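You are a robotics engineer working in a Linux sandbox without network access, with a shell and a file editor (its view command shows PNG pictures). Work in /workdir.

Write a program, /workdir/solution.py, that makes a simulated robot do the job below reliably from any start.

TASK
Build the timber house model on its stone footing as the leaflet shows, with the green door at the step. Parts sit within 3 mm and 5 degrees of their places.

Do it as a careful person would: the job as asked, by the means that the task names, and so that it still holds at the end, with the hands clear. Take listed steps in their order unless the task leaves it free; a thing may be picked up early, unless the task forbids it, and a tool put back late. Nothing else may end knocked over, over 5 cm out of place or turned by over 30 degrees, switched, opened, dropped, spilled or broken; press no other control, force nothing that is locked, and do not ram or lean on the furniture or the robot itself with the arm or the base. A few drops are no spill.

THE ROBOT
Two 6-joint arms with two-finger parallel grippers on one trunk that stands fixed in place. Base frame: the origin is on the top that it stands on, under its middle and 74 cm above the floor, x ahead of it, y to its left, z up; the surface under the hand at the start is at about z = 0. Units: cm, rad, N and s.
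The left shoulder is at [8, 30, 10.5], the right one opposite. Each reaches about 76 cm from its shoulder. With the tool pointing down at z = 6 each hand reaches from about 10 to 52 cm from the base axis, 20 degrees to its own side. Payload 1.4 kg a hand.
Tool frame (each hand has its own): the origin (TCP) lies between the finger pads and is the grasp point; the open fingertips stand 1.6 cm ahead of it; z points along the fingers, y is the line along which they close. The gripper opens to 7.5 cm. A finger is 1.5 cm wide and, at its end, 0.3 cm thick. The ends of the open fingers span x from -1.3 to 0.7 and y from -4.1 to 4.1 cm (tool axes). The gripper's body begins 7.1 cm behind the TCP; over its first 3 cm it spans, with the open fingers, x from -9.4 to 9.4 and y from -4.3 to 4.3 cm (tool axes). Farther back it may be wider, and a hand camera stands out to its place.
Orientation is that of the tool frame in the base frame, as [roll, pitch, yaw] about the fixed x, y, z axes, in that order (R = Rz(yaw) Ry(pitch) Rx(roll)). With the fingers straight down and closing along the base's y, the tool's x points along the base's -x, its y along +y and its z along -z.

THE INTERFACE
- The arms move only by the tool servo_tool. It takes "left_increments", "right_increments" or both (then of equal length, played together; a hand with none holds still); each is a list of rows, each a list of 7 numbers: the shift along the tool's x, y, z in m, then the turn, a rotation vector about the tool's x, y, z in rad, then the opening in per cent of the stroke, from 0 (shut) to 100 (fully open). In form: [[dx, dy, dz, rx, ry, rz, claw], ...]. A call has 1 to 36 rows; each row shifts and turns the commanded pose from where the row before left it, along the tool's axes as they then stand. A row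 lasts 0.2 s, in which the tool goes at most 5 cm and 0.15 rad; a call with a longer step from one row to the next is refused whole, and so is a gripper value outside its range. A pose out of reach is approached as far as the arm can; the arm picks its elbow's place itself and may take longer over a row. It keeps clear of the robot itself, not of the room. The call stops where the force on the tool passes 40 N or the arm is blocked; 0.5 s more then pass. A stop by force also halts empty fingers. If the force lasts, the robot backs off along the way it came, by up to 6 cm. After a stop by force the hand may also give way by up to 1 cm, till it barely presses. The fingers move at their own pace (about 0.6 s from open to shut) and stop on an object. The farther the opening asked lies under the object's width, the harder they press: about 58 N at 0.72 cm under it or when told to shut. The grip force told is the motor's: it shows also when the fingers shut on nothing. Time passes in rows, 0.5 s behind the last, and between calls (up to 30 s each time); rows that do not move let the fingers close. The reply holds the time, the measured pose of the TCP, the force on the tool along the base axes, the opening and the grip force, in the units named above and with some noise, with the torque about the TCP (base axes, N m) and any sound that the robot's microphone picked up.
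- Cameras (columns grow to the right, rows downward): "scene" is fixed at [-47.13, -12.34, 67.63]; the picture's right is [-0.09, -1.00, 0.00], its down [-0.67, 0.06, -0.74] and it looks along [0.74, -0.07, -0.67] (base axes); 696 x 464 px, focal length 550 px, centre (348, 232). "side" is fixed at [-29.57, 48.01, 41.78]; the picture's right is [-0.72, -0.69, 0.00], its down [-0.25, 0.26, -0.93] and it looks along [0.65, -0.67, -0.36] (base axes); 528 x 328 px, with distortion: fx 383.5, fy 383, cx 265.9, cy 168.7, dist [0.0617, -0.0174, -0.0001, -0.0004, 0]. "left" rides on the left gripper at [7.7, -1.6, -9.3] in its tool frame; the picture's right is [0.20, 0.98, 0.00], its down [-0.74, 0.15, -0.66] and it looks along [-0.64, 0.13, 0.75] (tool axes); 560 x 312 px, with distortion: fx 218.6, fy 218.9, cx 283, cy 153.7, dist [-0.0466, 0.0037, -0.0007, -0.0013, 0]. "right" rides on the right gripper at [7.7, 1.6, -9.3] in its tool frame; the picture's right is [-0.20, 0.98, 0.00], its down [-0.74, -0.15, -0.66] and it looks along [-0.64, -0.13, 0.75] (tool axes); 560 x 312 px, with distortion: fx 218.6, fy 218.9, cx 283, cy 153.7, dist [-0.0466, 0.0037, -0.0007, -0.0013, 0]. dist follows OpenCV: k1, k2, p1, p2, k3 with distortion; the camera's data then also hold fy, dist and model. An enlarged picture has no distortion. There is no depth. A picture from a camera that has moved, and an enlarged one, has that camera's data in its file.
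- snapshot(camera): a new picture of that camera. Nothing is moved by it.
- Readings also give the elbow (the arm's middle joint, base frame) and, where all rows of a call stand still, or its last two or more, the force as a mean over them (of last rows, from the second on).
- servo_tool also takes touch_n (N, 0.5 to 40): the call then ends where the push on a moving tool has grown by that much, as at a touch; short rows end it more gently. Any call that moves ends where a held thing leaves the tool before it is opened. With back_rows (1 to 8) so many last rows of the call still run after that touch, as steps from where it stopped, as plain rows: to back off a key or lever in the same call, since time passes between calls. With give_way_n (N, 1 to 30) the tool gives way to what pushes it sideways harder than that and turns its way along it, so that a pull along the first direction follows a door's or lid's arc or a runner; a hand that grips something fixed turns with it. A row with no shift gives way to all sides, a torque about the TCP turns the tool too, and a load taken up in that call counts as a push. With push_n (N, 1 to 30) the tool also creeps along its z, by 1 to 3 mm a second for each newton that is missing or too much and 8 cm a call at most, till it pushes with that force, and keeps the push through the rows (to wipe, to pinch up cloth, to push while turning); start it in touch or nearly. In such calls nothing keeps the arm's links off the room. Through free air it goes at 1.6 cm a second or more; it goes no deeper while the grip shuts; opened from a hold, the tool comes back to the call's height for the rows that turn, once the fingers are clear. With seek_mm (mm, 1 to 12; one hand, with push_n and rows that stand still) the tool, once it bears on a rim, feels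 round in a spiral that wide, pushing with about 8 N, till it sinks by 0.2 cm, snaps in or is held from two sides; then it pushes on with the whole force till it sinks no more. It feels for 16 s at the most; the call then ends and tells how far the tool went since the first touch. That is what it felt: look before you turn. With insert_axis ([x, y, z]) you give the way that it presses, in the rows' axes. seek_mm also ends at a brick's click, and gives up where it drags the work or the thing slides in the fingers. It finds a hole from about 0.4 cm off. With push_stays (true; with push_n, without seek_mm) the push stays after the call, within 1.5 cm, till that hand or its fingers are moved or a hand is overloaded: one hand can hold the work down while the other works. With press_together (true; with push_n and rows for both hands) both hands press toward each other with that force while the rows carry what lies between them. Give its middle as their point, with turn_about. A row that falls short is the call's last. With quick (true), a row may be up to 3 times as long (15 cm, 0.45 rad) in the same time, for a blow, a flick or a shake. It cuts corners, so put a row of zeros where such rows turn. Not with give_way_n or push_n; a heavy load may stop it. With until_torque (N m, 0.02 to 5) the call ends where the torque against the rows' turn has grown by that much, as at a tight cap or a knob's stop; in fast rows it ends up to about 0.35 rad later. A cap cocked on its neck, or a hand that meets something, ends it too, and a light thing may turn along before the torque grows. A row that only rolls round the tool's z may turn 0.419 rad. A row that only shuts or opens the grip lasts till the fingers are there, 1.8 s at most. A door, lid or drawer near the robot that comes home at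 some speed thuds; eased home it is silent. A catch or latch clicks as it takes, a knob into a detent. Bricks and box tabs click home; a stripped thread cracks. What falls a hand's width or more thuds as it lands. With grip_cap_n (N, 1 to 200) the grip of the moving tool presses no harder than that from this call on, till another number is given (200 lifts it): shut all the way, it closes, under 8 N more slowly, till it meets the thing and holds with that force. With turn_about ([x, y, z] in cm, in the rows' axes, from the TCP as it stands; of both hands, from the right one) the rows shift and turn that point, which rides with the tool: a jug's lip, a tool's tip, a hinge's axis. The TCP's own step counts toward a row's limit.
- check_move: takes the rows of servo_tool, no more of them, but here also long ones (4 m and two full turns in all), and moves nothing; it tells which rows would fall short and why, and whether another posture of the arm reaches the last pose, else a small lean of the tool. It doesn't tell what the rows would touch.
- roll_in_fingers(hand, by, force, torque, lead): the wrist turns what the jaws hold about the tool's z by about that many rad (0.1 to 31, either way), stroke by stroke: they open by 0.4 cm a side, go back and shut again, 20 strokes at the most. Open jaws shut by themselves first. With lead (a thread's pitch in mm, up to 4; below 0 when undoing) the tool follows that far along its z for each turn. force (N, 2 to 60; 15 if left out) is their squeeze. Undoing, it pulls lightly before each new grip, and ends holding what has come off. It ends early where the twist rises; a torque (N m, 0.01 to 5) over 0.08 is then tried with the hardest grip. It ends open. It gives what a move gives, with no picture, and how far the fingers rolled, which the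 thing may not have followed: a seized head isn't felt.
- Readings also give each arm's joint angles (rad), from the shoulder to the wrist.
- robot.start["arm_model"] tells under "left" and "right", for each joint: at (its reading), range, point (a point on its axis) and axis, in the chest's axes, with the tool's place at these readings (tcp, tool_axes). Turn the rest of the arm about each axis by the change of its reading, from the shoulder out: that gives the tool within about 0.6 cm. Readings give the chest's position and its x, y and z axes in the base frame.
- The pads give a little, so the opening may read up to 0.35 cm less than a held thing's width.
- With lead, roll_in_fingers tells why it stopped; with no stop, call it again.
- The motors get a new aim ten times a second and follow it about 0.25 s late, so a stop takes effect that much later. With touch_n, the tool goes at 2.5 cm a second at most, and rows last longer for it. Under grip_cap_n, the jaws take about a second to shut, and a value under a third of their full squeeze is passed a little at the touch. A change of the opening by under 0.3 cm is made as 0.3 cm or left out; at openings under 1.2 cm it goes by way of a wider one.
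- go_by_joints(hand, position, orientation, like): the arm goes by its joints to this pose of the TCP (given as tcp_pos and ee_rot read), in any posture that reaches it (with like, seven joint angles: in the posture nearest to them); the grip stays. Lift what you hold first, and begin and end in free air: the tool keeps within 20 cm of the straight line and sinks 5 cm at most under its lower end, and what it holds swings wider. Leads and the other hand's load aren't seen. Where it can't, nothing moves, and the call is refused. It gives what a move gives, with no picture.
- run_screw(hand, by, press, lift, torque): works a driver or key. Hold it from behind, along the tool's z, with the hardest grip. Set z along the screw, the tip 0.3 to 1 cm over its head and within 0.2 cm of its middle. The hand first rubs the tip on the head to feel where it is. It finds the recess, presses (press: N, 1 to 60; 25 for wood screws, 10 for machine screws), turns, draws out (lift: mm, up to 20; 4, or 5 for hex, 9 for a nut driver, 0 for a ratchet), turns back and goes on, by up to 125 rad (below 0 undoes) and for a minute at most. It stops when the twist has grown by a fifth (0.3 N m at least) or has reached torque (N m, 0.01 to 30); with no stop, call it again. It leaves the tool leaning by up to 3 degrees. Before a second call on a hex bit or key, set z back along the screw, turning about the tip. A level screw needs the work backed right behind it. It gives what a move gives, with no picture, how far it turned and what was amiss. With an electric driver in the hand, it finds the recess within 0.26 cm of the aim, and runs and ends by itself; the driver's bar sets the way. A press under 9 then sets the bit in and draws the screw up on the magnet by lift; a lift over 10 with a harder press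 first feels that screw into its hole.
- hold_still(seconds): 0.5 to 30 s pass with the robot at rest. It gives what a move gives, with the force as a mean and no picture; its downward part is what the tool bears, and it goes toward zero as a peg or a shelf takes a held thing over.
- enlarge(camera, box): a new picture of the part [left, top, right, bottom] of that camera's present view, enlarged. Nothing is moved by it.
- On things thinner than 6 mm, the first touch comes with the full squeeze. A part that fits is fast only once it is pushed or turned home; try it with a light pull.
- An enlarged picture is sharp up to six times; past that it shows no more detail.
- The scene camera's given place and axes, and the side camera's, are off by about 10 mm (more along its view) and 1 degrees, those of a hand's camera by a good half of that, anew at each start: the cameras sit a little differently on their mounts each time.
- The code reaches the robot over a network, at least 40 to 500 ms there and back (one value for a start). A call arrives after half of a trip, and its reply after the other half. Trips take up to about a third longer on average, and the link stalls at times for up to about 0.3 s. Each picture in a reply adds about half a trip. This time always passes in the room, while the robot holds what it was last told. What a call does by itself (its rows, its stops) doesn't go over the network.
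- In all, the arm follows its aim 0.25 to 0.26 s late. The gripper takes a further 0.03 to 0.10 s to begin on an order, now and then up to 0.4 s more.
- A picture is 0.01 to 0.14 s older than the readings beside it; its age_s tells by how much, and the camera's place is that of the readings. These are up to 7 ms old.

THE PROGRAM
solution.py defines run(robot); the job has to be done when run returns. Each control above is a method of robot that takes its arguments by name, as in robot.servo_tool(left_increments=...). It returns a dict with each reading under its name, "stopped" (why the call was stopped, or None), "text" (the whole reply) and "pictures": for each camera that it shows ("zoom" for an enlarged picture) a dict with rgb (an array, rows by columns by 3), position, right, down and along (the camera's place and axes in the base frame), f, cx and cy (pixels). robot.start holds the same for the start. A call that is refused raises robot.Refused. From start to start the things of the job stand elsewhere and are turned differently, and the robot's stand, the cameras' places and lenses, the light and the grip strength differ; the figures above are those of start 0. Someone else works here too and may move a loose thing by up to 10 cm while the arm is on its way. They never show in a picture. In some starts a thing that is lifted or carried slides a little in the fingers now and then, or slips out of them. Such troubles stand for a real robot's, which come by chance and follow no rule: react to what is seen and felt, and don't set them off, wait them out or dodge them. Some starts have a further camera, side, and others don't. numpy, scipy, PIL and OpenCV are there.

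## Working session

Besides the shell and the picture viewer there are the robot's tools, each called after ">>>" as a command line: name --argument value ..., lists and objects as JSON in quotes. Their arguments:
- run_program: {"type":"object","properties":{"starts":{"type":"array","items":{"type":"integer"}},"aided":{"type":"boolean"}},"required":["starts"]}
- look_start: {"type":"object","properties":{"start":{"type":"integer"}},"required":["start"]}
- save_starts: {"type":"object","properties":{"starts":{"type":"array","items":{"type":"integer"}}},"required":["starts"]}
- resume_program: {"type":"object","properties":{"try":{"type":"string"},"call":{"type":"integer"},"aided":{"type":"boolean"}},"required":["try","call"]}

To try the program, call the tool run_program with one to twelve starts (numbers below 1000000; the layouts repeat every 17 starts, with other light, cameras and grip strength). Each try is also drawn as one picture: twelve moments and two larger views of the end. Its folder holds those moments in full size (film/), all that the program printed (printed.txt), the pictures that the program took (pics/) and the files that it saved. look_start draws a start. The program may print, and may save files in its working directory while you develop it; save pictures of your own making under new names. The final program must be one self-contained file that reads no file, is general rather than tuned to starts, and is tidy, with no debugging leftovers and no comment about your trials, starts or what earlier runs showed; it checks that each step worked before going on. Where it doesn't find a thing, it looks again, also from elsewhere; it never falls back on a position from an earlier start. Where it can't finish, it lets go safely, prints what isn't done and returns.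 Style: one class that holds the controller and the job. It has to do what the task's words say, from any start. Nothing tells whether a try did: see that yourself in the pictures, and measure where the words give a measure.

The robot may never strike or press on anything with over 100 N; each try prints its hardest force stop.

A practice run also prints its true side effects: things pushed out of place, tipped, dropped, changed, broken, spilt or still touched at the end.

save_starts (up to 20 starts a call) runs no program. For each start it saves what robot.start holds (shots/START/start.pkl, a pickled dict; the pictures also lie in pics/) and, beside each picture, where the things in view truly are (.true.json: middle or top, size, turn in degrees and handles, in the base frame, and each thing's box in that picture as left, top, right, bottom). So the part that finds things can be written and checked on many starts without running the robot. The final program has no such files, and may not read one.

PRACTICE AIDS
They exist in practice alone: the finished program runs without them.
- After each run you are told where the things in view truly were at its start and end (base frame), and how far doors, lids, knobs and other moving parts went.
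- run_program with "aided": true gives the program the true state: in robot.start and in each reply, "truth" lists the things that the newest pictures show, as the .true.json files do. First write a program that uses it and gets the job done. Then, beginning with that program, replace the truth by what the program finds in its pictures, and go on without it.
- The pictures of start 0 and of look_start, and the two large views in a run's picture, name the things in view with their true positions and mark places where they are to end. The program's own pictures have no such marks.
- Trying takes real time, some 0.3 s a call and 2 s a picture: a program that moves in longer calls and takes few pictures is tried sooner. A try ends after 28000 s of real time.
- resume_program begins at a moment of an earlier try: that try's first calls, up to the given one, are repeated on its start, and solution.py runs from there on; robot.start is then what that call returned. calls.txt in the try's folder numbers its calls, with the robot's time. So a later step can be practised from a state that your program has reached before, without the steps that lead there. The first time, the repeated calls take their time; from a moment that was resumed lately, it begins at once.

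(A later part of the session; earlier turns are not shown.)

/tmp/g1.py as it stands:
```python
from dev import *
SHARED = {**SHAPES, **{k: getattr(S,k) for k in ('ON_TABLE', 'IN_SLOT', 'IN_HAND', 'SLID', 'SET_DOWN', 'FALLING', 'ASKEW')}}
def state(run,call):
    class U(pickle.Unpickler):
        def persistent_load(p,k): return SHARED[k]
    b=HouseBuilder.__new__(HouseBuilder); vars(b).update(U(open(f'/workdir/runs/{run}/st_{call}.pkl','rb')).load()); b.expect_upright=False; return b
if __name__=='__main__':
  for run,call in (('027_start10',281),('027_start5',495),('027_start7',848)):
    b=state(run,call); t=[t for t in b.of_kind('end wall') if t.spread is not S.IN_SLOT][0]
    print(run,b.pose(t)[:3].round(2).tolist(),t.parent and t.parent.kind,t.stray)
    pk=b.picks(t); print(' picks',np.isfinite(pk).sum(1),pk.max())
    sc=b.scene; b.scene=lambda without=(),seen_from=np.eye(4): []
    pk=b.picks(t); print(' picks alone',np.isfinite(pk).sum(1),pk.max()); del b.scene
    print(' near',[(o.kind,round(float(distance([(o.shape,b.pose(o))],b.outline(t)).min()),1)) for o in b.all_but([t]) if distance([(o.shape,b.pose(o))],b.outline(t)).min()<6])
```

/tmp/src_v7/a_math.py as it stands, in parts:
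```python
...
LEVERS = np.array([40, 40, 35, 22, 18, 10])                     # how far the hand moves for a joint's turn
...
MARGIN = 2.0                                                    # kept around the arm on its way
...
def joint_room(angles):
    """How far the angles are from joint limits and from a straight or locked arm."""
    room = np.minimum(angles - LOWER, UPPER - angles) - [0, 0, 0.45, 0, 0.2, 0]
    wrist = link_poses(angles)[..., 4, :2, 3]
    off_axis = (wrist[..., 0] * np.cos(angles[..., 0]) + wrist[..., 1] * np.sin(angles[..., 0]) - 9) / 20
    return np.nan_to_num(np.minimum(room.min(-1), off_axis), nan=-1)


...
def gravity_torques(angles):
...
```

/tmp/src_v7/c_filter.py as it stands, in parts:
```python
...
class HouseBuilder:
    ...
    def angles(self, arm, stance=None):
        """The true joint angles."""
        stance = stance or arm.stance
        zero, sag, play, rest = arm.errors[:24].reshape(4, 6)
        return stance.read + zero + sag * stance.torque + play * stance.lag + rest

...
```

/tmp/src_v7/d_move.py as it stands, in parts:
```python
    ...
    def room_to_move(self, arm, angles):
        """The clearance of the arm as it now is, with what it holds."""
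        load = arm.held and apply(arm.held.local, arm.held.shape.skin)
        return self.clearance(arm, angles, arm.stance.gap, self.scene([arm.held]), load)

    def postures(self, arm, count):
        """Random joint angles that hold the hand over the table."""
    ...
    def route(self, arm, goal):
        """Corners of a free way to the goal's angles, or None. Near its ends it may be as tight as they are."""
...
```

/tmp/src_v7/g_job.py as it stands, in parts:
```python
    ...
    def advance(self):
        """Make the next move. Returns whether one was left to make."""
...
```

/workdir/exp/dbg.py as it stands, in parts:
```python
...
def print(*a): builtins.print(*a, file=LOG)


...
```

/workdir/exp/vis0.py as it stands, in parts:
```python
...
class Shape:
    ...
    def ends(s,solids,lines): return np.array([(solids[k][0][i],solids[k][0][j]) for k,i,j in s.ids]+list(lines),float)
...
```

>>> run_program --starts '[89,90,92,94,96,97,102,110,112,116,117,119]'

```text
start 89: the program ran to its end; ended at 1385 s after 955 calls; force stops 0; side effects: none; picture: runs/032_start89/film.png
truly, at the start (base frame, cm): stone footing middle [37.5, 13.5, 1.3], turned -88.0 degrees; corner post middle [24.6, 28.9, 4.9], turned -124.0 degrees; corner post middle [17.3, 37.4, 4.9], turned 30.0 degrees; corner post middle [16.5, 42.1, 4.9], turned -61.0 degrees; corner post middle [13.7, 48.5, 4.9], turned 32.0 degrees; window wall middle [36.3, 41.1, 3.9], turned -1.0 degrees; end wall middle [36.2, 35.6, 3.9], turned -1.0 degrees; end wall middle [36.4, 46.6, 3.9], turned -1.0 degrees; door wall middle [36.5, 52.1, 3.9], turned -1.0 degrees; wall plate middle [16.8, -9.1, 0.5], turned -54.0 degrees; wall plate middle [26.4, -9.8, 0.5],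 turned -90.0 degrees; gable middle [39.3, 0.2, 2.3], turned -89.0 degrees; gable middle [42.5, -10.4, 2.3], turned -87.0 degrees; ridge beam middle [32.3, -10.8, 2.6], turned -74.0 degrees; roof middle [48.1, -23.8, 3.2], turned -77.0 degrees; chimney middle [17.7, -21.9, 1.5], turned -89.0 degrees
truly, at the end (base frame, cm): stone footing middle [37.5, 13.5, 1.3], turned -88.0 degrees; corner post middle [33.2, 19.4, 5.7], turned -88.0 degrees; corner post middle [41.7, 7.7, 5.7], turned 92.0 degrees; corner post middle [41.2, 19.7, 5.7], turned -178.0 degrees; corner post middle [33.7, 7.3, 5.7], turned 2.0 degrees; window wall middle [41.4, 13.7, 5.3], turned -88.0 degrees; end wall middle [37.2, 19.6, 5.3], turned 2.0 degrees; end wall middle [37.7, 7.5, 5.3], turned 2.0 degrees; door wall middle [33.5, 13.3, 5.3], turned -87.0 degrees; wall plate middle [41.5, 13.7, 9.1], turned 92.0 degrees; wall plate middle [33.5, 13.4, 9.1], turned -88.0 degrees; gable middle [37.3, 19.6, 11.9], turned -88.0 degrees; gable middle [37.7, 7.6, 11.9], turned -88.0 degrees; ridge beam middle [37.5, 13.6, 15.0], turned -88.0 degrees; roof middle [37.5, 13.6, 13.0], turned -88.0 degrees; chimney middle [37.5, 13.6, 17.7], turned 3.0 degrees
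The house is built. END troubles 1 call 955 clock 1385 cpu 311

start 90: the program ran to its end; ended at 1164 s after 949 calls; force stops 0; side effects: none; picture: runs/032_start90/film.png
truly, at the start (base frame, cm): stone footing middle [35.6, 12.7, 1.3], turned -93.0 degrees; corner post middle [20.6, 30.3, 4.9], turned -70.0 degrees; corner post middle [35.2, 26.2, 4.9], turned 18.0 degrees; corner post middle [26.2, 39.1, 4.9], turned -106.0 degrees; corner post middle [27.9, 56.0, 4.9], turned 17.0 degrees; window wall middle [37.8, 41.6, 3.9], turned -8.0 degrees; end wall middle [37.1, 36.1, 3.9], turned -8.0 degrees; end wall middle [38.5, 47.0, 3.9], turned -8.0 degrees; door wall middle [39.3, 52.5, 3.9], turned -8.0 degrees; wall plate middle [20.1, 5.9, 0.5], turned -93.0 degrees; wall plate middle [24.7, -8.0, 0.5], turned -90.0 degrees; gable middle [38.8, -1.6, 2.3], turned -99.0 degrees; gable middle [40.5, -6.5, 2.3], turned -90.0 degrees; ridge beam middle [28.8, -9.8, 2.6], turned -84.0 degrees; roof middle [48.9, -20.4, 3.2], turned -102.0 degrees; chimney middle [28.4, -22.3, 1.5], turned -79.0 degrees
truly, at the end (base frame, cm): stone footing middle [35.6, 12.7, 1.3], turned -93.0 degrees; corner post middle [39.3, 6.4, 5.7], turned 87.0 degrees; corner post middle [31.3, 6.9, 5.7], turned -4.0 degrees; corner post middle [40.0, 18.4, 5.7], turned 176.0 degrees; corner post middle [32.0, 18.9, 5.7], turned -94.0 degrees; window wall middle [39.7, 12.4, 5.3], turned -94.0 degrees; end wall middle [36.0, 18.7, 5.3], turned -3.0 degrees; end wall middle [35.2, 6.7, 5.3], turned -4.0 degrees; door wall middle [31.7, 12.9, 5.3], turned -93.0 degrees; wall plate middle [31.6, 13.0, 9.1], turned 87.0 degrees; wall plate middle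 [39.7, 12.4, 9.1], turned -93.0 degrees; gable middle [36.0, 18.7, 11.9], turned -94.0 degrees; gable middle [35.3, 6.7, 11.9], turned -94.0 degrees; ridge beam middle [35.6, 12.7, 15.0], turned -94.0 degrees; roof middle [35.7, 12.7, 13.0], turned -94.0 degrees; chimney middle [35.6, 12.7, 17.7], turned -3.0 degrees
The house is built. END troubles 1 call 949 clock 1164 cpu 344

start 92: the program ran to its end; ended at 1445 s after 918 calls; force stops 0; side effects: none; picture: runs/032_start92/film.png
truly, at the start (base frame, cm): stone footing middle [33.9, 15.8, 1.3], turned -86.0 degrees; corner post middle [19.5, 28.4, 4.9], turned -54.0 degrees; corner post middle [29.3, 43.5, 4.9], turned -26.0 degrees; corner post middle [20.9, 41.5, 4.9], turned -93.0 degrees; corner post middle [26.1, 54.1, 4.9], turned 8.0 degrees; window wall middle [38.8, 42.7, 3.9], turned 4.0 degrees; end wall middle [39.1, 37.2, 3.9], turned 4.0 degrees; end wall middle [38.4, 48.2, 3.9], turned 4.0 degrees; door wall middle [38.0, 53.7, 3.9], turned 4.0 degrees; wall plate middle [19.7, -0.2, 0.5], turned -90.0 degrees; wall plate middle [24.4, -7.2, 0.5], turned -89.0 degrees; gable middle [41.2, -0.6, 2.3], turned -95.0 degrees; gable middle [41.1, -6.7, 2.3], turned -86.0 degrees; ridge beam middle [31.0, -9.5, 2.6], turned -83.0 degrees; roof middle [44.8, -21.5, 3.2], turned -73.0 degrees; chimney middle [30.2, -26.3, 1.5], turned -75.0 degrees
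truly, at the end (base frame, cm): stone footing middle [33.9, 15.8, 1.3], turned -86.0 degrees; corner post middle [37.5, 22.1, 5.7], turned -177.0 degrees; corner post middle [29.5, 21.6, 5.7], turned -86.0 degrees; corner post middle [38.3, 10.1, 5.7], turned 93.0 degrees; corner post middle [30.3, 9.6, 5.7], turned 4.0 degrees; window wall middle [37.9, 16.1, 5.3], turned -86.0 degrees; end wall middle [33.5, 21.9, 5.3], turned 3.0 degrees; end wall middle [34.3, 9.9, 5.3], turned 4.0 degrees; door wall middle [29.9, 15.6, 5.3], turned -86.0 degrees; wall plate middle [38.0, 16.1, 9.1], turned 94.0 degrees; wall plate middle [29.9, 15.5, 9.1], turned -86.0 degrees; gable middle [34.3, 9.9, 11.9], turned -87.0 degrees; gable middle [33.5, 21.8, 11.9], turned -86.0 degrees; ridge beam middle [33.9, 15.9, 15.0], turned -86.0 degrees; roof middle [33.9, 15.8, 13.0], turned -86.0 degrees; chimney middle [33.9, 15.9, 17.7], turned -86.0 degrees
The house is built. END troubles 0 call 918 clock 1445 cpu 289

start 94: the program ran to its end; ended at 1215 s after 931 calls; force stops 0; side effects: none; picture: runs/032_start94/film.png
truly, at the start (base frame, cm): stone footing middle [35.6, 14.9, 1.3], turned -67.0 degrees; corner post middle [14.5, 21.9, 4.9], turned -68.0 degrees; corner post middle [28.5, 30.8, 4.9], turned -6.0 degrees; corner post middle [18.7, 36.5, 4.9], turned -128.0 degrees; corner post middle [28.1, 51.6, 4.9], turned -23.0 degrees; window wall middle [36.3, 42.9, 3.9], turned -6.0 degrees; end wall middle [35.7, 37.4, 3.9], turned -6.0 degrees; end wall middle [36.9, 48.3, 3.9], turned -6.0 degrees; door wall middle [37.5, 53.8, 3.9], turned -6.0 degrees; wall plate middle [18.3, -0.7, 0.5], turned -78.0 degrees; wall plate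 middle [24.4, -7.1, 0.5], turned -96.0 degrees; gable middle [41.3, -1.3, 2.3], turned -103.0 degrees; gable middle [37.5, -7.0, 2.3], turned -91.0 degrees; ridge beam middle [29.5, -8.0, 2.6], turned -90.0 degrees; roof middle [50.3, -23.9, 3.2], turned -112.0 degrees; chimney middle [30.4, -23.7, 1.5], turned -129.0 degrees
truly, at the end (base frame, cm): stone footing middle [35.6, 14.9, 1.3], turned -67.0 degrees; corner post middle [29.5, 18.9, 5.7], turned -66.0 degrees; corner post middle [41.7, 11.0, 5.7], turned 113.0 degrees; corner post middle [36.9, 22.0, 5.7], turned -157.0 degrees; corner post middle [34.3, 7.8, 5.7], turned 23.0 degrees; window wall middle [39.3, 16.5, 5.3], turned -67.0 degrees; end wall middle [33.2, 20.5, 5.3], turned 23.0 degrees; end wall middle [38.0, 9.4, 5.3], turned 23.0 degrees; door wall middle [32.0, 13.3, 5.3], turned -67.0 degrees; wall plate middle [31.9, 13.3, 9.1], turned -67.0 degrees; wall plate middle [39.3, 16.5, 9.1], turned -67.0 degrees; gable middle [37.9, 9.4, 11.9], turned -67.0 degrees; gable middle [33.2, 20.4, 11.9], turned -67.0 degrees; ridge beam middle [35.6, 14.9, 15.0], turned -67.0 degrees; roof middle [35.5, 15.0, 13.0], turned -67.0 degrees; chimney middle [35.6, 14.9, 17.7], turned -157.0 degrees
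The house is built. END troubles 0 call 931 clock 1215 cpu 300

start 96: the program ran to its end; ended at 1615 s after 1071 calls; force stops 0; side effects: none; picture: runs/032_start96/film.png
truly, at the start (base frame, cm): stone footing middle [39.2, 13.1, 1.3], turned -100.0 degrees; corner post middle [19.1, 17.6, 4.9], turned -65.0 degrees; corner post middle [21.0, 26.0, 4.9], turned -19.0 degrees; corner post middle [25.7, 30.3, 4.9], turned -64.0 degrees; corner post middle [12.8, 35.6, 4.9], turned 0.0 degrees; window wall middle [38.3, 38.4, 3.9], turned -8.0 degrees; end wall middle [37.5, 32.9, 3.9], turned -8.0 degrees; end wall middle [39.1, 43.8, 3.9], turned -8.0 degrees; door wall middle [39.9, 49.3, 3.9], turned -8.0 degrees; wall plate middle [17.6, -8.0, 0.5], turned -97.0 degrees; wall plate middle [24.7, -13.7, 0.5], turned -90.0 degrees; gable middle [38.9, -1.2, 2.3], turned -91.0 degrees; gable middle [37.5, -6.3, 2.3], turned -105.0 degrees; ridge beam middle [28.8, -12.7, 2.6], turned -89.0 degrees; roof middle [48.5, -24.0, 3.2], turned -80.0 degrees; chimney middle [36.2, -27.2, 1.5], turned -60.0 degrees
truly, at the end (base frame, cm): stone footing middle [39.2, 13.1, 1.3], turned -100.0 degrees; corner post middle [44.2, 18.3, 5.7], turned 170.0 degrees; corner post middle [42.0, 6.5, 5.7], turned 79.0 degrees; corner post middle [36.3, 19.8, 5.7], turned -100.0 degrees; corner post middle [34.2, 7.9, 5.7], turned -11.0 degrees; window wall middle [43.1, 12.4, 5.3], turned -100.0 degrees; end wall middle [40.3, 19.0, 5.3], turned -10.0 degrees; end wall middle [38.1, 7.2, 5.3], turned -11.0 degrees; door wall middle [35.3, 13.9, 5.3], turned -100.0 degrees; wall plate middle [43.1, 12.4, 9.1], turned 80.0 degrees; wall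 plate middle [35.3, 13.9, 9.1], turned -101.0 degrees; gable middle [40.2, 19.0, 11.9], turned -100.0 degrees; gable middle [38.0, 7.2, 11.9], turned -101.0 degrees; ridge beam middle [39.1, 13.1, 15.0], turned -100.0 degrees; roof middle [39.1, 13.1, 13.0], turned 80.0 degrees; chimney middle [39.0, 13.1, 17.7], turned 79.0 degrees
The house is built. END troubles 1 call 1071 clock 1615 cpu 337

start 97: the program ran to its end; ended at 1272 s after 936 calls; force stops 0; side effects: none; picture: runs/032_start97/film.png
truly, at the start (base frame, cm): stone footing middle [40.8, 14.6, 1.3], turned -95.0 degrees; corner post middle [27.6, 23.8, 4.9], turned -66.0 degrees; corner post middle [28.0, 32.3, 4.9], turned 0.0 degrees; corner post middle [17.9, 43.6, 4.9], turned -122.0 degrees; corner post middle [14.6, 50.6, 4.9], turned 13.0 degrees; window wall middle [41.4, 39.4, 3.9], turned 32.0 degrees; end wall middle [44.3, 34.7, 3.9], turned 32.0 degrees; end wall middle [38.5, 44.0, 3.9], turned 32.0 degrees; door wall middle [35.6, 48.7, 3.9], turned 32.0 degrees; wall plate middle [11.3, -2.9, 0.5], turned -87.0 degrees; wall plate middle [21.4, -0.7, 0.5], turned -56.0 degrees; gable middle [43.7, -0.8, 2.3], turned -82.0 degrees; gable middle [42.3, -8.0, 2.3], turned -97.0 degrees; ridge beam middle [31.8, -8.1, 2.6], turned -87.0 degrees; roof middle [48.7, -21.4, 3.2], turned -97.0 degrees; chimney middle [16.6, -14.6, 1.5], turned -101.0 degrees
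truly, at the end (base frame, cm): stone footing middle [40.8, 14.6, 1.3], turned -95.0 degrees; corner post middle [36.2, 9.0, 5.7], turned -6.0 degrees; corner post middle [44.2, 8.2, 5.7], turned 85.0 degrees; corner post middle [37.4, 20.9, 5.7], turned -95.0 degrees; corner post middle [45.3, 20.2, 5.7], turned 175.0 degrees; window wall middle [44.8, 14.2, 5.3], turned -95.0 degrees; end wall middle [40.3, 8.6, 5.3], turned -5.0 degrees; end wall middle [41.3, 20.5, 5.3], turned -6.0 degrees; door wall middle [36.9, 14.9, 5.3], turned -95.0 degrees; wall plate middle [44.7, 14.3, 9.1], turned 85.0 degrees; wall plate middle [36.8, 15.0, 9.1], turned 85.0 degrees; gable middle [41.3, 20.6, 11.9], turned -95.0 degrees; gable middle [40.2, 8.6, 11.9], turned -95.0 degrees; ridge beam middle [40.7, 14.6, 15.0], turned -95.0 degrees; roof middle [40.8, 14.7, 13.0], turned -95.0 degrees; chimney middle [40.8, 14.6, 17.7], turned -6.0 degrees
The house is built. END troubles 0 call 936 clock 1272 cpu 305

start 102: the program ran to its end; ended at 1791 s after 1222 calls; force stops 0; side effects: none; picture: runs/032_start102/film.png
truly, at the start (base frame, cm): stone footing middle [26.8, -14.1, 1.3], turned -40.0 degrees; corner post middle [10.8, -15.2, 4.9], turned -28.0 degrees; corner post middle [-7.4, -19.5, 1.0], turned -59.0 degrees; corner post middle [7.3, -8.6, 4.9], turned -19.0 degrees; corner post middle [-8.7, -7.5, 4.9], turned 81.0 degrees; window wall middle [10.4, 6.6, 3.9], turned 48.0 degrees; end wall middle [14.5, 3.0, 3.9], turned 48.0 degrees; end wall middle [6.3, 10.3, 3.9], turned 48.0 degrees; door wall middle [2.2, 13.9, 3.9], turned 48.0 degrees; wall plate middle [28.9, -37.5, 0.5], turned -29.0 degrees; wall plate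 middle [21.3, -38.1, 0.5], turned -46.0 degrees; gable middle [43.3, -21.4, 2.3], turned -50.0 degrees; gable middle [48.3, -27.3, 2.3], turned -39.0 degrees; ridge beam middle [40.3, -34.9, 2.6], turned -48.0 degrees; roof middle [67.1, -28.9, 3.2], turned -39.0 degrees; chimney middle [44.1, -47.4, 1.5], turned -79.0 degrees
truly, at the end (base frame, cm): stone footing middle [26.8, -14.1, 1.3], turned -40.0 degrees; corner post middle [24.8, -7.1, 5.7], turned -130.0 degrees; corner post middle [28.8, -21.0, 5.7], turned 49.0 degrees; corner post middle [34.0, -14.9, 5.7], turned 140.0 degrees; corner post middle [19.6, -13.3, 5.7], turned -40.0 degrees; window wall middle [29.4, -11.0, 5.3], turned 140.0 degrees; end wall middle [31.4, -18.0, 5.3], turned 50.0 degrees; end wall middle [22.3, -10.2, 5.3], turned 50.0 degrees; door wall middle [24.2, -17.1, 5.3], turned -40.0 degrees; wall plate middle [24.2, -17.1, 9.1], turned 140.0 degrees; wall plate middle [29.4, -11.1, 9.1], turned 140.0 degrees; gable middle [31.3, -17.9, 11.9], turned -40.0 degrees; gable middle [22.2, -10.2, 11.9], turned -40.0 degrees; ridge beam middle [26.8, -14.0, 15.0], turned -40.0 degrees; roof middle [26.7, -14.0, 13.0], turned -40.0 degrees; chimney middle [26.8, -14.1, 17.7], turned -40.0 degrees
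The house is built. END troubles 2 call 1222 clock 1791 cpu 449

start 110: the program ran to its end; ended at 1447 s after 1037 calls; force stops 0; side effects: none; picture: runs/032_start110/film.png
truly, at the start (base frame, cm): stone footing middle [37.2, 15.1, 1.3], turned -85.0 degrees; corner post middle [34.5, 34.0, 4.9], turned -72.0 degrees; corner post middle [20.2, 27.1, 4.9], turned 6.0 degrees; corner post middle [20.3, 35.4, 4.9], turned -111.0 degrees; corner post middle [14.6, 39.4, 4.9], turned 16.0 degrees; window wall middle [44.0, 38.6, 3.9], turned 4.0 degrees; end wall middle [44.4, 33.2, 3.9], turned 4.0 degrees; end wall middle [43.6, 44.1, 3.9], turned 4.0 degrees; door wall middle [43.2, 49.6, 3.9], turned 4.0 degrees; wall plate middle [19.1, -0.8, 0.5], turned -81.0 degrees; wall plate middle [24.5, -6.6, 0.5], turned -95.0 degrees; gable middle [40.1, 0.6, 2.3], turned -96.0 degrees; gable middle [38.8, -8.1, 2.3], turned -56.0 degrees; ridge beam middle [29.6, -8.6, 2.6], turned -100.0 degrees; roof middle [41.6, -22.6, 3.2], turned -88.0 degrees; chimney middle [22.4, -22.0, 1.5], turned -110.0 degrees
truly, at the end (base frame, cm): stone footing middle [37.2, 15.1, 1.3], turned -85.0 degrees; corner post middle [33.7, 8.8, 5.7], turned 5.0 degrees; corner post middle [41.7, 9.5, 5.7], turned 95.0 degrees; corner post middle [40.7, 21.5, 5.7], turned -177.0 degrees; corner post middle [32.7, 20.8, 5.7], turned -85.0 degrees; window wall middle [41.1, 15.5, 5.3], turned -85.0 degrees; end wall middle [36.7, 21.2, 5.3], turned 4.0 degrees; end wall middle [37.7, 9.2, 5.3], turned 5.0 degrees; door wall middle [33.2, 14.8, 5.3], turned -86.0 degrees; wall plate middle [41.2, 15.5, 9.1], turned 95.0 degrees; wall plate middle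 [33.2, 14.8, 9.1], turned -85.0 degrees; gable middle [36.7, 21.2, 11.9], turned -85.0 degrees; gable middle [37.7, 9.1, 11.9], turned -86.0 degrees; ridge beam middle [37.2, 15.2, 15.0], turned -85.0 degrees; roof middle [37.2, 15.2, 13.0], turned -85.0 degrees; chimney middle [37.2, 15.1, 17.7], turned 5.0 degrees
The house is built. END troubles 3 call 1037 clock 1447 cpu 348

start 112: the program ran to its end; ended at 1645 s after 1011 calls; force stops 0; side effects: none; picture: runs/032_start112/film.png
truly, at the start (base frame, cm): stone footing middle [36.2, 15.8, 1.3], turned -56.0 degrees; corner post middle [29.0, 33.2, 4.9], turned -80.0 degrees; corner post middle [23.0, 34.8, 4.9], turned -15.0 degrees; corner post middle [28.6, 41.6, 4.9], turned -60.0 degrees; corner post middle [13.0, 47.0, 4.9], turned -27.0 degrees; window wall middle [37.3, 42.2, 3.9], turned 2.0 degrees; end wall middle [37.5, 36.7, 3.9], turned 2.0 degrees; end wall middle [37.2, 47.7, 3.9], turned 2.0 degrees; door wall middle [37.0, 53.2, 3.9], turned 2.0 degrees; wall plate middle [15.0, -0.6, 0.5], turned -104.0 degrees; wall plate middle [22.4, -6.7, 0.5], turned -101.0 degrees; gable middle [37.9, -2.3, 2.3], turned -90.0 degrees; gable middle [37.7, -8.6, 2.3], turned -90.0 degrees; ridge beam middle [28.7, -9.2, 2.6], turned -85.0 degrees; roof middle [46.9, -23.2, 3.2], turned -66.0 degrees; chimney middle [18.0, -22.6, 1.5], turned -118.0 degrees
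truly, at the end (base frame, cm): stone footing middle [30.0, 18.5, 1.3], turned -51.0 degrees; corner post middle [30.8, 11.3, 5.7], turned 39.0 degrees; corner post middle [23.1, 20.6, 5.7], turned -50.0 degrees; corner post middle [29.3, 25.7, 5.7], turned -141.0 degrees; corner post middle [36.9, 16.4, 5.7], turned 129.0 degrees; window wall middle [33.2, 21.1, 5.3], turned -51.0 degrees; end wall middle [26.2, 23.2, 5.3], turned 39.0 degrees; end wall middle [33.9, 13.9, 5.3], turned 39.0 degrees; door wall middle [27.0, 16.0, 5.3], turned -51.0 degrees; wall plate middle [26.9, 15.9, 9.1], turned -51.0 degrees; wall plate middle [33.1, 21.0, 9.1], turned -51.0 degrees; gable middle [26.2, 23.2, 11.9], turned -51.0 degrees; gable middle [33.8, 13.8, 11.9], turned -51.0 degrees; ridge beam middle [30.0, 18.5, 15.0], turned -51.0 degrees; roof middle [30.0, 18.5, 13.0], turned -51.0 degrees; chimney middle [29.9, 18.6, 17.7], turned 40.0 degrees
The house is built. END troubles 3 call 1011 clock 1645 cpu 290

start 116: the program ran to its end; ended at 854 s after 402 calls; force stops 0; side effects: none; picture: runs/032_start116/film.png
truly, at the start (base frame, cm): stone footing middle [30.2, -13.0, 1.3], turned -36.0 degrees; corner post middle [12.1, -19.0, 4.9], turned -56.0 degrees; corner post middle [2.4, -9.2, 4.9], turned 13.0 degrees; corner post middle [1.1, -17.6, 4.9], turned -6.0 degrees; corner post middle [-2.0, -12.1, 4.9], turned 65.0 degrees; window wall middle [11.9, 4.6, 3.9], turned 38.0 degrees; end wall middle [15.4, 0.3, 3.9], turned 38.0 degrees; end wall middle [8.5, 8.9, 3.9], turned 38.0 degrees; door wall middle [5.1, 13.2, 3.9], turned 38.0 degrees; wall plate middle [26.5, -46.3, 0.5], turned -10.0 degrees; wall plate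 middle [29.3, -34.2, 0.5], turned -34.0 degrees; gable middle [42.9, -22.4, 2.3], turned -58.0 degrees; gable middle [48.7, -28.7, 2.3], turned -48.0 degrees; ridge beam middle [42.9, -36.8, 2.6], turned -45.0 degrees; roof middle [66.8, -29.8, 3.2], turned -49.0 degrees; chimney middle [56.5, -46.3, 1.5], turned -81.0 degrees
truly, at the end (base frame, cm): stone footing middle [30.2, -13.0, 1.3], turned -36.0 degrees; corner post middle [27.7, -6.3, 5.7], turned -126.0 degrees; corner post middle [37.5, -13.3, 5.7], turned 144.0 degrees; corner post middle [23.0, -12.8, 5.7], turned -36.0 degrees; corner post middle [8.7, -17.4, 1.0], turned 77.0 degrees; window wall middle [11.9, 4.6, 3.9], turned 38.0 degrees; end wall middle [15.4, 0.3, 3.9], turned 38.0 degrees; end wall middle [8.5, 8.9, 3.9], turned 38.0 degrees; door wall middle [5.1, 13.2, 3.9], turned 38.0 degrees; wall plate middle [26.5, -46.3, 0.5], turned -10.0 degrees; wall plate middle [29.3, -34.2, 0.5], turned -34.0 degrees; gable middle [42.9, -22.4, 2.3], turned -58.0 degrees; gable middle [48.7, -28.7, 2.3], turned -48.0 degrees; ridge beam middle [42.9, -36.8, 2.6], turned -45.0 degrees; roof middle [66.8, -29.8, 3.2], turned -49.0 degrees; chimney middle [56.5, -46.3, 1.5], turned -81.0 degrees
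Not in place: post, window wall, end wall, end wall, door wall, plate, plate, gable, gable, ridge beam, roof, chimney END troubles 10 call 402 clock 854 cpu 342

start 117: the program ran to its end; ended at 1481 s after 1036 calls; force stops 0; side effects: none; picture: runs/032_start117/film.png
truly, at the start (base frame, cm): stone footing middle [40.3, -2.6, 1.3], turned -90.0 degrees; corner post middle [21.6, 13.8, 4.9], turned -104.0 degrees; corner post middle [22.9, 18.8, 4.9], turned 31.0 degrees; corner post middle [13.1, 18.6, 4.9], turned -112.0 degrees; corner post middle [18.9, 32.2, 4.9], turned 7.0 degrees; window wall middle [40.9, 20.2, 3.9], turned -13.0 degrees; end wall middle [39.7, 14.9, 3.9], turned -13.0 degrees; end wall middle [42.2, 25.6, 3.9], turned -13.0 degrees; door wall middle [43.5, 30.9, 3.9], turned -13.0 degrees; wall plate middle [20.0, -18.7, 0.5], turned -97.0 degrees; wall plate middle [24.7, -28.0, 0.5], turned -90.0 degrees; gable middle [39.3, -21.8, 2.3], turned -81.0 degrees; gable middle [39.1, -28.2, 2.3], turned -94.0 degrees; ridge beam middle [30.0, -26.1, 2.6], turned -88.0 degrees; roof middle [45.1, -41.4, 3.2], turned -78.0 degrees; chimney middle [30.9, -38.2, 1.5], turned -111.0 degrees
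truly, at the end (base frame, cm): stone footing middle [40.3, -2.6, 1.3], turned -90.0 degrees; corner post middle [36.3, -8.6, 5.7], turned 1.0 degrees; corner post middle [36.2, 3.4, 5.7], turned -89.0 degrees; corner post middle [44.3, -8.6, 5.7], turned 90.0 degrees; corner post middle [44.2, 3.4, 5.7], turned 180.0 degrees; window wall middle [44.3, -2.5, 5.3], turned -89.0 degrees; end wall middle [40.4, -8.6, 5.3], turned 0.0 degrees; end wall middle [40.2, 3.4, 5.3], turned 1.0 degrees; door wall middle [36.3, -2.6, 5.3], turned -90.0 degrees; wall plate middle [44.3, -2.5, 9.1], turned 90.0 degrees; wall plate middle [36.3, -2.6, 9.1], turned -90.0 degrees; gable middle [40.2, 3.4, 11.9], turned -90.0 degrees; gable middle [40.3, -8.5, 11.9], turned -90.0 degrees; ridge beam middle [40.3, -2.6, 15.0], turned -90.0 degrees; roof middle [40.3, -2.5, 13.0], turned 90.0 degrees; chimney middle [40.3, -2.6, 17.7], turned 180.0 degrees
The house is built. END troubles 3 call 1036 clock 1481 cpu 371

start 119: the program ran to its end; ended at 1802 s after 1126 calls; force stops 0; side effects: none; picture: runs/032_start119/film.png
truly, at the start (base frame, cm): stone footing middle [26.8, -14.1, 1.3], turned -40.0 degrees; corner post middle [10.8, -15.2, 4.9], turned -28.0 degrees; corner post middle [-7.4, -19.5, 1.0], turned -59.0 degrees; corner post middle [7.3, -8.6, 4.9], turned -19.0 degrees; corner post middle [-8.7, -7.5, 4.9], turned 81.0 degrees; window wall middle [10.4, 6.6, 3.9], turned 48.0 degrees; end wall middle [14.5, 3.0, 3.9], turned 48.0 degrees; end wall middle [6.3, 10.3, 3.9], turned 48.0 degrees; door wall middle [2.2, 13.9, 3.9], turned 48.0 degrees; wall plate middle [28.9, -37.5, 0.5], turned -29.0 degrees; wall plate middle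 [21.3, -38.1, 0.5], turned -46.0 degrees; gable middle [43.3, -21.4, 2.3], turned -50.0 degrees; gable middle [48.3, -27.3, 2.3], turned -39.0 degrees; ridge beam middle [40.3, -34.9, 2.6], turned -48.0 degrees; roof middle [67.1, -28.9, 3.2], turned -39.0 degrees; chimney middle [44.1, -47.4, 1.5], turned -79.0 degrees
truly, at the end (base frame, cm): stone footing middle [26.8, -14.1, 1.3], turned -40.0 degrees; corner post middle [24.8, -7.1, 5.7], turned -130.0 degrees; corner post middle [28.8, -21.0, 5.7], turned 50.0 degrees; corner post middle [33.9, -14.8, 5.7], turned 139.0 degrees; corner post middle [19.6, -13.3, 5.7], turned -40.0 degrees; window wall middle [29.4, -11.0, 5.3], turned 140.0 degrees; end wall middle [31.3, -18.0, 5.3], turned 50.0 degrees; end wall middle [22.2, -10.1, 5.3], turned 50.0 degrees; door wall middle [24.3, -17.1, 5.3], turned -40.0 degrees; wall plate middle [24.1, -17.1, 9.1], turned 140.0 degrees; wall plate middle [29.3, -11.0, 9.1], turned 140.0 degrees; gable middle [22.2, -10.2, 11.9], turned -40.0 degrees; gable middle [31.3, -17.9, 11.9], turned -40.0 degrees; ridge beam middle [26.8, -14.0, 15.0], turned -40.0 degrees; roof middle [26.8, -14.1, 13.0], turned -40.0 degrees; chimney middle [26.7, -14.1, 17.7], turned 50.0 degrees
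The house is built. END troubles 5 call 1126 clock 1802 cpu 431
```

```bash
cd /workdir; for r in runs/032_*; do echo "== $r"; grep -hE 'TROUBLE|SOUND' $r/log.txt | cut -c1-110 | uniq -c; done
```

```text
== runs/032_start102
      1 TROUBLE the right arm has no free way
      1 TROUBLE the left arm was stopped: it fell short
== runs/032_start110
      1 TROUBLE the left arm has no free way
      1 TROUBLE the end wall does not go in
      1 TROUBLE the door wall does not go in
== runs/032_start112
      1 TROUBLE the footing is not where it was
      1 TROUBLE the post does not go in
      1 TROUBLE the chimney does not go in
== runs/032_start116
      1 TROUBLE the right arm was stopped: stopped in row 5 (right hand): the held thing left the tool; the commanded 
      3 TROUBLE the right arm has no free way
      4 TROUBLE the left arm has no free way
      1 TROUBLE the right arm has no free way
      1 TROUBLE the left arm has no free way
== runs/032_start117
      3 TROUBLE the post does not go in
== runs/032_start119
      1 TROUBLE the right arm has no free way
      1 TROUBLE the post is not where it was
      2 TROUBLE the right arm has no free way
      1 TROUBLE the chimney is not where it was
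== runs/032_start89
      1 TROUBLE the chimney is not where it was
== runs/032_start90
      1 TROUBLE the post is not where it was
== runs/032_start92
== runs/032_start94
== runs/032_start96
      1 TROUBLE the end wall does not go in
== runs/032_start97
```

```bash
cd /workdir && awk '/PLAN 12 post pick/{f=1} f' runs/032_start116/log.txt | cut -c1-260 | grep -v '^      \[d[0-9]*\] *$' | head -110
```

```text
PLAN 12 post pick right 7.9 [ -3.4 -11.9   0. ] direct 
      [d41 c286] 
   hover 27.6 0.88
      [d42 c287] 
   hover 22.0 0.92
      steered 0.08 [ 0. -1. -1.  2.  5.  3.]
      [d43 c289] 
   hover 22.0 0.94
      steered 0.08 [ 1. -1. -1.  0.  5.  3.]
   picked -0.12 1.97 [0. 0. 1.]
      [d44 c295] 
=== call 295 clock 540 cpu 176
PLAN 12 post place right 3.9 [ -3.4 -12.1   6.3] direct 
   STOPPED stopped in row 5 (right hand): the held thing left the tool; the commanded pose is now the measured one | clock: 546.1 ; left_tcp_pos: [28.63, 29.84, 34.62] ; left_ee_rot: [-3.115, 0.78, -3.096] ; left_force: [0.7, 0.1, 0.9] ; left_wrist_torque: [0.
   short [ 1.89 -0.42  2.07  1.31  0.3   0.53] [ 0.32 -0.18  2.08  0.85 -0.22 -0.56]
TROUBLE the right arm was stopped: stopped in row 5 (right hand): the held thing left the tool; the commanded pose is now the measured one
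=== call 300 clock 552 cpu 178
REVIEW post [  4.8 -15.4   7.7]
post [(0.43, [2.2, -16.0]), (0.2, [3.8, -16.6]), (0.12, [19.2, -21.3]), (0.07, [0.6, -4.5]), (0.06, [16.0, -3.3])]
       [  2.2 -16.    1. ] (19.6, [(43.5, 0.9)])
   study post 2 19.6 0.9
      grooves [0.   1.96]
   study post 2 19.3 0.9
      grooves [0.   1.96]
   study post 3 29.5 0.91
      grooves [0.56 2.77]
   study post 4 42.0 0.92
      grooves [0.56 3.  ]
   -> True [  2.5 -16.1   1. ] [ 0.  1. -0.]
      [d50 c341] 
PLAN 12 post pick right -5.3 [  2.5 -16.1   1. ] [18.  9.  1.] 
   CHECK 18 right hand would fall short: row 18 (row 18: the arm would meet the robot's body; short by 0.8 cm and 0.0 rad; no clear posture reaches the last pose from here; it does with the tool turned by [-0.244, 0.07, -0.07] rad about the b
   CHECK 18 right hand would fall short: row 18 (row 18: the arm would meet the robot's body; short by 0.8 cm and 0.0 rad; no clear posture reaches the last pose from here; it does with the tool turned by [-0.244, 0.07, -0.07] rad about the b
   CHECK 18 right hand would fall short: row 18 (row 18: the arm would meet the robot's body; short by 0.8 cm and 0.0 rad; no clear posture reaches the last pose from here; it does with the tool turned by [-0.244, 0.07, -0.07] rad about the b
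TROUBLE the right arm has no free way
=== call 348 clock 646 cpu 194
PLAN 12 post pick right -6.8 [  2.5 -16.1   1. ] [ 9. -9.  1.] 
TROUBLE the right arm has no free way
=== call 352 clock 681 cpu 224
PLAN 12 post pick right -7.0 [  2.5 -16.1   1. ] [ 31. -43.   1.] 
TROUBLE the right arm has no free way
=== call 356 clock 720 cpu 255
PLAN 12 post pick left -1.8 [  2.5 -16.1   1. ] [20. 11. 22.] HANDOVER
   CHECK 23 left hand would fall short: row 21, 22, 23 (row 21: the arm would meet the robot's body; short by 1.5 cm and 0.0 rad; no clear posture reaches the last pose from here)
   CHECK 25 left hand would fall short: row 23, 24, 25 (row 23: the arm would meet the robot's body; short by 1.7 cm and 0.052 rad; no clear posture reaches the last pose from here)
   CHECK 24 left hand would fall short: row 22, 23, 24 (row 22: the arm would meet the robot's body; short by 1.3 cm and 0.0 rad; no clear posture reaches the last pose from here)
TROUBLE the left arm has no free way
=== call 363 clock 736 cpu 265
PLAN 12 post pick left -1.7 [  2.5 -16.1   1. ] [28.  5. 21.] HANDOVER
   CHECK 34 left hand would fall short: row 32, 33, 34 (row 32: the arm would meet the robot's body; short by 0.7 cm and 0.0 rad; no clear posture reaches the last pose from here)
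   CHECK 34 left hand would fall short: row 32, 33, 34 (row 32: the arm would meet the robot's body; short by 0.8 cm and 0.0 rad; no clear posture reaches the last pose from here)
   CHECK 35 left hand would fall short: row 33, 34, 35 (row 33: the arm would meet the robot's body; short by 0.9 cm and 0.0 rad; no clear posture reaches the last pose from here)
TROUBLE the left arm has no free way
=== call 370 clock 753 cpu 274
PLAN 12 post pick left -4.5 [  2.5 -16.1   1. ] [ 39. -15.  15.] HANDOVER
   CHECK 34 left hand would fall short: row 32, 33, 34 (row 32: the arm would meet the robot's body; short by 0.7 cm and 0.0 rad; no clear posture reaches the last pose from here)
   CHECK 34 left hand would fall short: row 32, 33, 34 (row 32: the arm would meet the robot's body; short by 0.8 cm and 0.017 rad; no clear posture reaches the last pose from here)
   CHECK 34 left hand would fall short: row 32, 33, 34 (row 32: the arm would meet the robot's body; short by 0.8 cm and 0.0 rad; no clear posture reaches the last pose from here)
TROUBLE the left arm has no free way
=== call 375 clock 767 cpu 284
PLAN 12 post pick left -4.7 [  2.5 -16.1   1. ] [32. 12. 21.] HANDOVER
   CHECK 23 left hand would fall short: row 21, 22, 23 (row 21: the arm would meet the robot's body; short by 1.8 cm and 0.035 rad; no clear posture reaches the last pose from here)
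   CHECK 24 left hand would fall short: row 22, 23, 24 (row 22: the arm would meet the robot's body; short by 1.3 cm and 0.0 rad; no clear posture reaches the last pose from here)
   CHECK 25 left hand would fall short: row 23, 24, 25 (row 23: the arm would meet the robot's body; short by 1.3 cm and 0.0 rad; no clear posture reaches the last pose from here)
TROUBLE the left arm has no free way
=== call 384 clock 787 cpu 294
PLAN 12 post pick right -5.7 [  2.5 -16.1   1. ] [23. 14.  1.] 
   CHECK 17 right hand would fall short: row 17 (row 17: the arm would meet the robot's body; short by 0.7 cm and 0.0 rad; no clear posture reaches the last pose from here; it does with the tool turned by [-0.244, 0.07, -0.087] rad about the 
   CHECK 17 right hand would fall short: row 17 (row 17: the arm would meet the robot's body; short by 0.7 cm and 0.0 rad; no clear posture reaches the last pose from here; it does with the tool turned by [-0.244, 0.07, -0.087] rad about the 
   CHECK 17 right hand would fall short: row 17 (row 17: the arm would meet the robot's body; short by 0.7 cm and 0.0 rad; no clear posture reaches the last pose from here; it does with the tool turned by [-0.244, 0.07, -0.087] rad about the 
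TROUBLE the right arm has no free way
=== call 391 clock 814 cpu 315
PLAN 12 post pick left -7.8 [  2.5 -16.1   1. ] [15.  5. 18.] HANDOVER
   CHECK 27 left hand would fall short: row 25, 26, 27 (row 25: the arm would meet the robot's body; short by 0.8 cm and 0.017 rad; no clear posture reaches the last pose from here)
   CHECK 27 left hand would fall short: row 25, 26, 27 (row 25: the arm would meet the robot's body; short by 1.2 cm and 0.017 rad; no clear posture reaches the last pose from here)
   CHECK 29 left hand would fall short: row 27, 28, 29 (row 27: the arm would meet the robot's body; short by 0.9 cm and 0.017 rad; no clear posture reaches the last pose from here)
TROUBLE the left arm has no free way
Stopped: the left arm has no free way
Not in place: post, window wall, end wall, end wall, door wall, plate, plate, gable, gable, ridge beam, roof, chimney
```

```bash
cd /workdir && for r in 031_start85 032_start102 032_start110 032_start119; do echo "== $r"; grep -E '^(PLAN|TROUBLE|   CHECK|=== call|   short|   REACH|REVIEW)' runs/$r/log.txt | grep -B4 -E 'TROUBLE the (left|right) arm' | cut -c1-190; done; echo; grep -B12 -A22 'the footing is not' runs/032_start112/log.txt | cut -c1-150
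```

```text
== 031_start85
=== call 167 clock 319 cpu 134
PLAN 14 post place right 3.9 [ 10.3 -15.3   6.5] direct 
=== call 199 clock 351 cpu 139
PLAN 13 post pick right 5.8 [-9.  -7.3 -0. ] direct 
TROUBLE the right arm has no free way
--
=== call 217 clock 390 cpu 153
PLAN 13 post place right 3.1 [ -9.3 -11.1   2. ] direct 
=== call 249 clock 423 cpu 161
PLAN 12 post pick right -1.5 [ -3.5 -16.9   1. ] [21. 12.  1.] 
TROUBLE the right arm has no free way
--
REVIEW end wall [11.8 -6.9  0. ]
PLAN 9 end wall pick left -10.6 [12.  -7.9  0.2] [20. 12.  0.] 
=== call 546 clock 913 cpu 577
PLAN 9 end wall place left -13.5 [11.8 -7.7  4.3] [19. 11.  0.] 
TROUBLE the left arm has no free way
== 032_start102
=== call 187 clock 370 cpu 145
PLAN 14 post place right 3.9 [ 7.2 -8.6  6.5] direct 
=== call 226 clock 414 cpu 152
PLAN 13 post pick right 2.8 [-8.7 -7.2  0. ] direct 
TROUBLE the right arm has no free way
--
=== call 539 clock 924 cpu 301
PLAN 10 end wall place left 2.7 [ 6.3 10.7  4.4] direct 
   REACH ['left hand out of reach, approached as far as the arm can: row 4 (row 4: the arm would meet the other arm; short by 0.4 cm and 0.0 rad)']
   short [-1.11  0.52  1.24  1.21  0.39  1.08] [-1.1   0.53  1.35  1.09  0.39  1.08]
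TROUBLE the left arm was stopped: it fell short
== 032_start110
=== call 262 clock 439 cpu 165
PLAN 12 post pick left 8.0 [34.  34.1 -0. ] direct 
=== call 280 clock 470 cpu 169
PLAN 12 post place left 3.9 [33.8 34.1  6.4] direct 
TROUBLE the left arm has no free way
== 032_start119
=== call 177 clock 375 cpu 134
PLAN 14 post place right 3.9 [ 7.6 -8.6  6.6] direct 
=== call 209 clock 420 cpu 140
PLAN 13 post pick right 2.6 [-8.5 -7.3 -0. ] direct 
TROUBLE the right arm has no free way
--
REVIEW post [ -2.9 -17.    1. ]
PLAN 12 post pick right 1.3 [ -2.2 -10.2   1. ] [10. -7.  0.] 
=== call 308 clock 621 cpu 200
PLAN 12 post place right -2.6 [ -2.2 -10.3   4.5] [10. -7.  0.] 
TROUBLE the right arm has no free way
=== call 309 clock 638 cpu 215
PLAN 12 post place right -5.6 [ -2.3 -10.3   4.6] [10. -7.  0.] 
TROUBLE the right arm has no free way

      [d8 c109] 
   hover 20.1 0.91
      steered 0.05 [ 2. -5. -1.  0.  3.  5.]
   picked -0.08 1.95 [0. 0. 1.]
      [d9 c115] 
=== call 115 clock 278 cpu 110
PLAN 15 post place left 3.8 [28.2 41.3  6.4] direct 
   doubt [('footing', 86, 0.03)]
      [d10 c121] 
   doubt [('footing', 93, 0.05)]
      [d11 c125] 
   misfit [0.39 3.23 0.89] 38.8 0.93 [-0.6  0.3  0.6]
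TROUBLE the footing is not where it was
=== call 126 clock 302 cpu 115
REVIEW footing [35.7 15.5  0. ]
      [d12] 
   study footing 2 [] 0.94
footing [(0.25, [29.7, 18.0])]
      [d13] 
       [29.7 18.   0. ] (47.8, [(93.5, 0.96)])
      [d14] 
   study footing 4 118.5 0.96
   -> True [29.5 18.2  0. ] [ 0. -0.  1.]
PLAN 15 post place left 3.6 [31.9 29.7 28.5] direct 
      [d15 c160] 
      [d16 c164] 
   misfit [0.59 3.14 0.79] 31.2 0.94 [-0.2 -0.5  0.5]
      steered 0.09 [-3. -6.  7. -5.  1.  1.]
      [d17 c171] 
   misfit [0.02 1.56 0.47] 29.5 0.79 [0.1 0.2 0.6]
      [d18 c176] 
   misfit [0.04 0.24 0.5 ] 12.9 0.95 [-1.3 -0.6 -0.3]
      [d19 c181] 
   misfit [ 0.05 -0.03  0.44] 11.8 0.93 [-1.3  0.6  0.4]
      [d20 c187] 
```

```bash
cd /workdir && cat > /tmp/r1.py <<'E'
import sys; sys.path.insert(0,'/tmp')
from g1 import *
class Done(Exception): pass
def trial(run,call,verbose=True):
    b=state(run,call); b.robot=Record(Refused=KeyError); b.review=lambda:None
    b.allowed=lambda arm,c:True
    def play(arm,aims,**k):
        arm.aim=np.array(aims[-1]); arm.stance=Record(read=arm.aim,torque=gravity_torques(arm.aim),gap=arm.claw*.075 if not arm.held else arm.stance.gap,lag=np.zeros(6))
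    b.play=play; route=b.route
    def r(arm,goal):
        t0=time.time(); c=route(arm,goal); ends=np.array([b.angles(arm),goal])
        print('  route',arm.name,'FAIL' if c is None else len(c),'room',b.room_to_move(arm,ends),'jroom',joint_room(ends),ends.round(2).tolist() if c is None else '','%.1fs'%(time.time()-t0))
        if c is None: b.failed=(arm,goal); raise Done
        return c
    b.route=r
    def stop(*a,**k): raise Done
    b.overview=stop; b.face=stop
    try: b.advance()
    except Done: pass
    del b.route
    return b
if __name__=='__main__':
  for run,call in (('032_start110',280),('032_start119',209),('032_start119',308),('032_start102',226),('032_start116',348),('031_start85',249)):
    print('==',run,call); trial(run,call)
E
./py /tmp/r1.py
```

```text
== 032_start110 280
PLAN 12 post place left 0.9 [33.8 34.1  6.4] direct 
  route left 2 room [3.5 1.8] jroom [0.22 0.37]  1.2s
== 032_start119 209
PLAN 13 post pick right 2.6 [-8.5 -7.3 -0. ] direct 
  route left 4 room [3.32 3.5 ] jroom [0.18 0.09]  1.0s
  route right FAIL room [2.06 1.03] jroom [0.21 0.04] [[0.68, 0.1, 1.71, 1.32, 0.12, -1.76], [2.34, 0.26, 1.56, 1.5, 0.15, -0.62]] 4.5s
== 032_start119 308
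PLAN 12 post place right -5.6 [ -2.2 -10.3   4.5] [10. -7.  0.] 
  route right FAIL room [3.26 2.47] jroom [0.12 0.08] [[2.43, -0.12, 2.2, 1.19, 0.37, 1.94], [2.28, 0.05, 2.53, 1.0, 1.12, -1.08]] 5.0s
== 032_start102 226
PLAN 13 post pick right 2.8 [-8.7 -7.2  0. ] direct 
  route left 1 room [3.5 3.5] jroom [0.07 0.09]  0.0s
  route right FAIL room [2.08 1.18] jroom [0.21 0.04] [[0.69, 0.1, 1.71, 1.33, 0.12, -1.75], [2.35, 0.26, 1.57, 1.5, 0.15, -0.62]] 4.3s
== 032_start116 348
PLAN 12 post pick right -6.8 [  2.5 -16.1   1. ] [ 9. -9.  1.] 
  route left 1 room [2.69 3.5 ] jroom [0.1  0.09]  0.0s
  route right FAIL room [3.5 1.9] jroom [0.12 0.19] [[2.08, -0.55, 1.98, 1.42, -0.04, 0.69], [2.05, -0.33, 2.42, 1.21, 0.19, -0.86]] 3.3s
== 031_start85 249
PLAN 12 post pick left -0.6 [ -3.5 -16.9   1. ] [18.  3. 23.] HANDOVER
  route right 4 room [2.13 3.5 ] jroom [0.04 0.09]  0.3s
  route left 4 room [3.5  1.88] jroom [0.3 0.6]  0.3s
```

```bash
cd /workdir && cat > /tmp/r2.py <<'E'
import sys; sys.path.insert(0,'/tmp')
from r1 import *
def rrt(self,arm,goal,rounds=60):
    ends = np.array([self.angles(arm), goal])
    tight = np.minimum(self.room_to_move(arm, ends) - 0.25, MARGIN)
    def spare(angles):
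        margin = np.minimum((tight + 0.1 * np.abs(angles[:, None] - ends) @ LEVERS).min(1), MARGIN)
        within = joint_room(angles) > min(0, *joint_room(ends)) - 0.01
        return np.where(within, self.room_to_move(arm, angles) - margin, -1)
    for e in ends:
        n=e+self.random.normal(size=(300,6))*0.1; print('   valid near',(spare(n)>0).mean(),end='')
    P=self.postures(arm,350); print('  postures',len(P),(spare(P)>0.3).sum())
    for e in ends:
        P2=P[spare(P)>0.3]; ok=[spare(np.linspace(e,p,3+int(np.abs(p-e)@LEVERS/2.5))).min()>=0 for p in P2]; print('   sees',sum(ok),'of',len(P2))
for run,call in (('032_start119',209),('032_start119',308),('032_start116',348)):
    print('==',run,call); b=trial(run,call); rrt(b,*b.failed)
E
./py /tmp/r2.py | cut -c1-150
```

```text
== 032_start119 209
PLAN 13 post pick right 2.6 [-8.5 -7.3 -0. ] direct 
  route left 4 room [3.32 3.5 ] jroom [0.18 0.09]  1.0s
  route right FAIL room [2.06 1.03] jroom [0.21 0.04] [[0.68, 0.1, 1.71, 1.32, 0.12, -1.76], [2.34, 0.26, 1.56, 1.5, 0.15, -0.62]] 4.6s
   valid near 0.6166666666666667   valid near 0.043333333333333335  postures 334 190
   sees 96 of 190
   sees 0 of 190
== 032_start119 308
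PLAN 12 post place right -5.6 [ -2.2 -10.3   4.5] [10. -7.  0.] 
  route right FAIL room [3.26 2.47] jroom [0.12 0.08] [[2.43, -0.12, 2.2, 1.19, 0.37, 1.94], [2.28, 0.05, 2.53, 1.0, 1.12, -1.08]] 5.8s
   valid near 0.37333333333333335   valid near 0.27666666666666667  postures 337 187
   sees 2 of 187
   sees 0 of 187
== 032_start116 348
PLAN 12 post pick right -6.8 [  2.5 -16.1   1. ] [ 9. -9.  1.] 
  route left 1 room [2.69 3.5 ] jroom [0.1  0.09]  0.0s
  route right FAIL room [3.5 1.9] jroom [0.12 0.19] [[2.08, -0.55, 1.98, 1.42, -0.04, 0.69], [2.05, -0.33, 2.42, 1.21, 0.19, -0.86]] 3.8s
   valid near 0.8633333333333333   valid near 0.2966666666666667  postures 329 207
   sees 152 of 207
   sees 11 of 207
```

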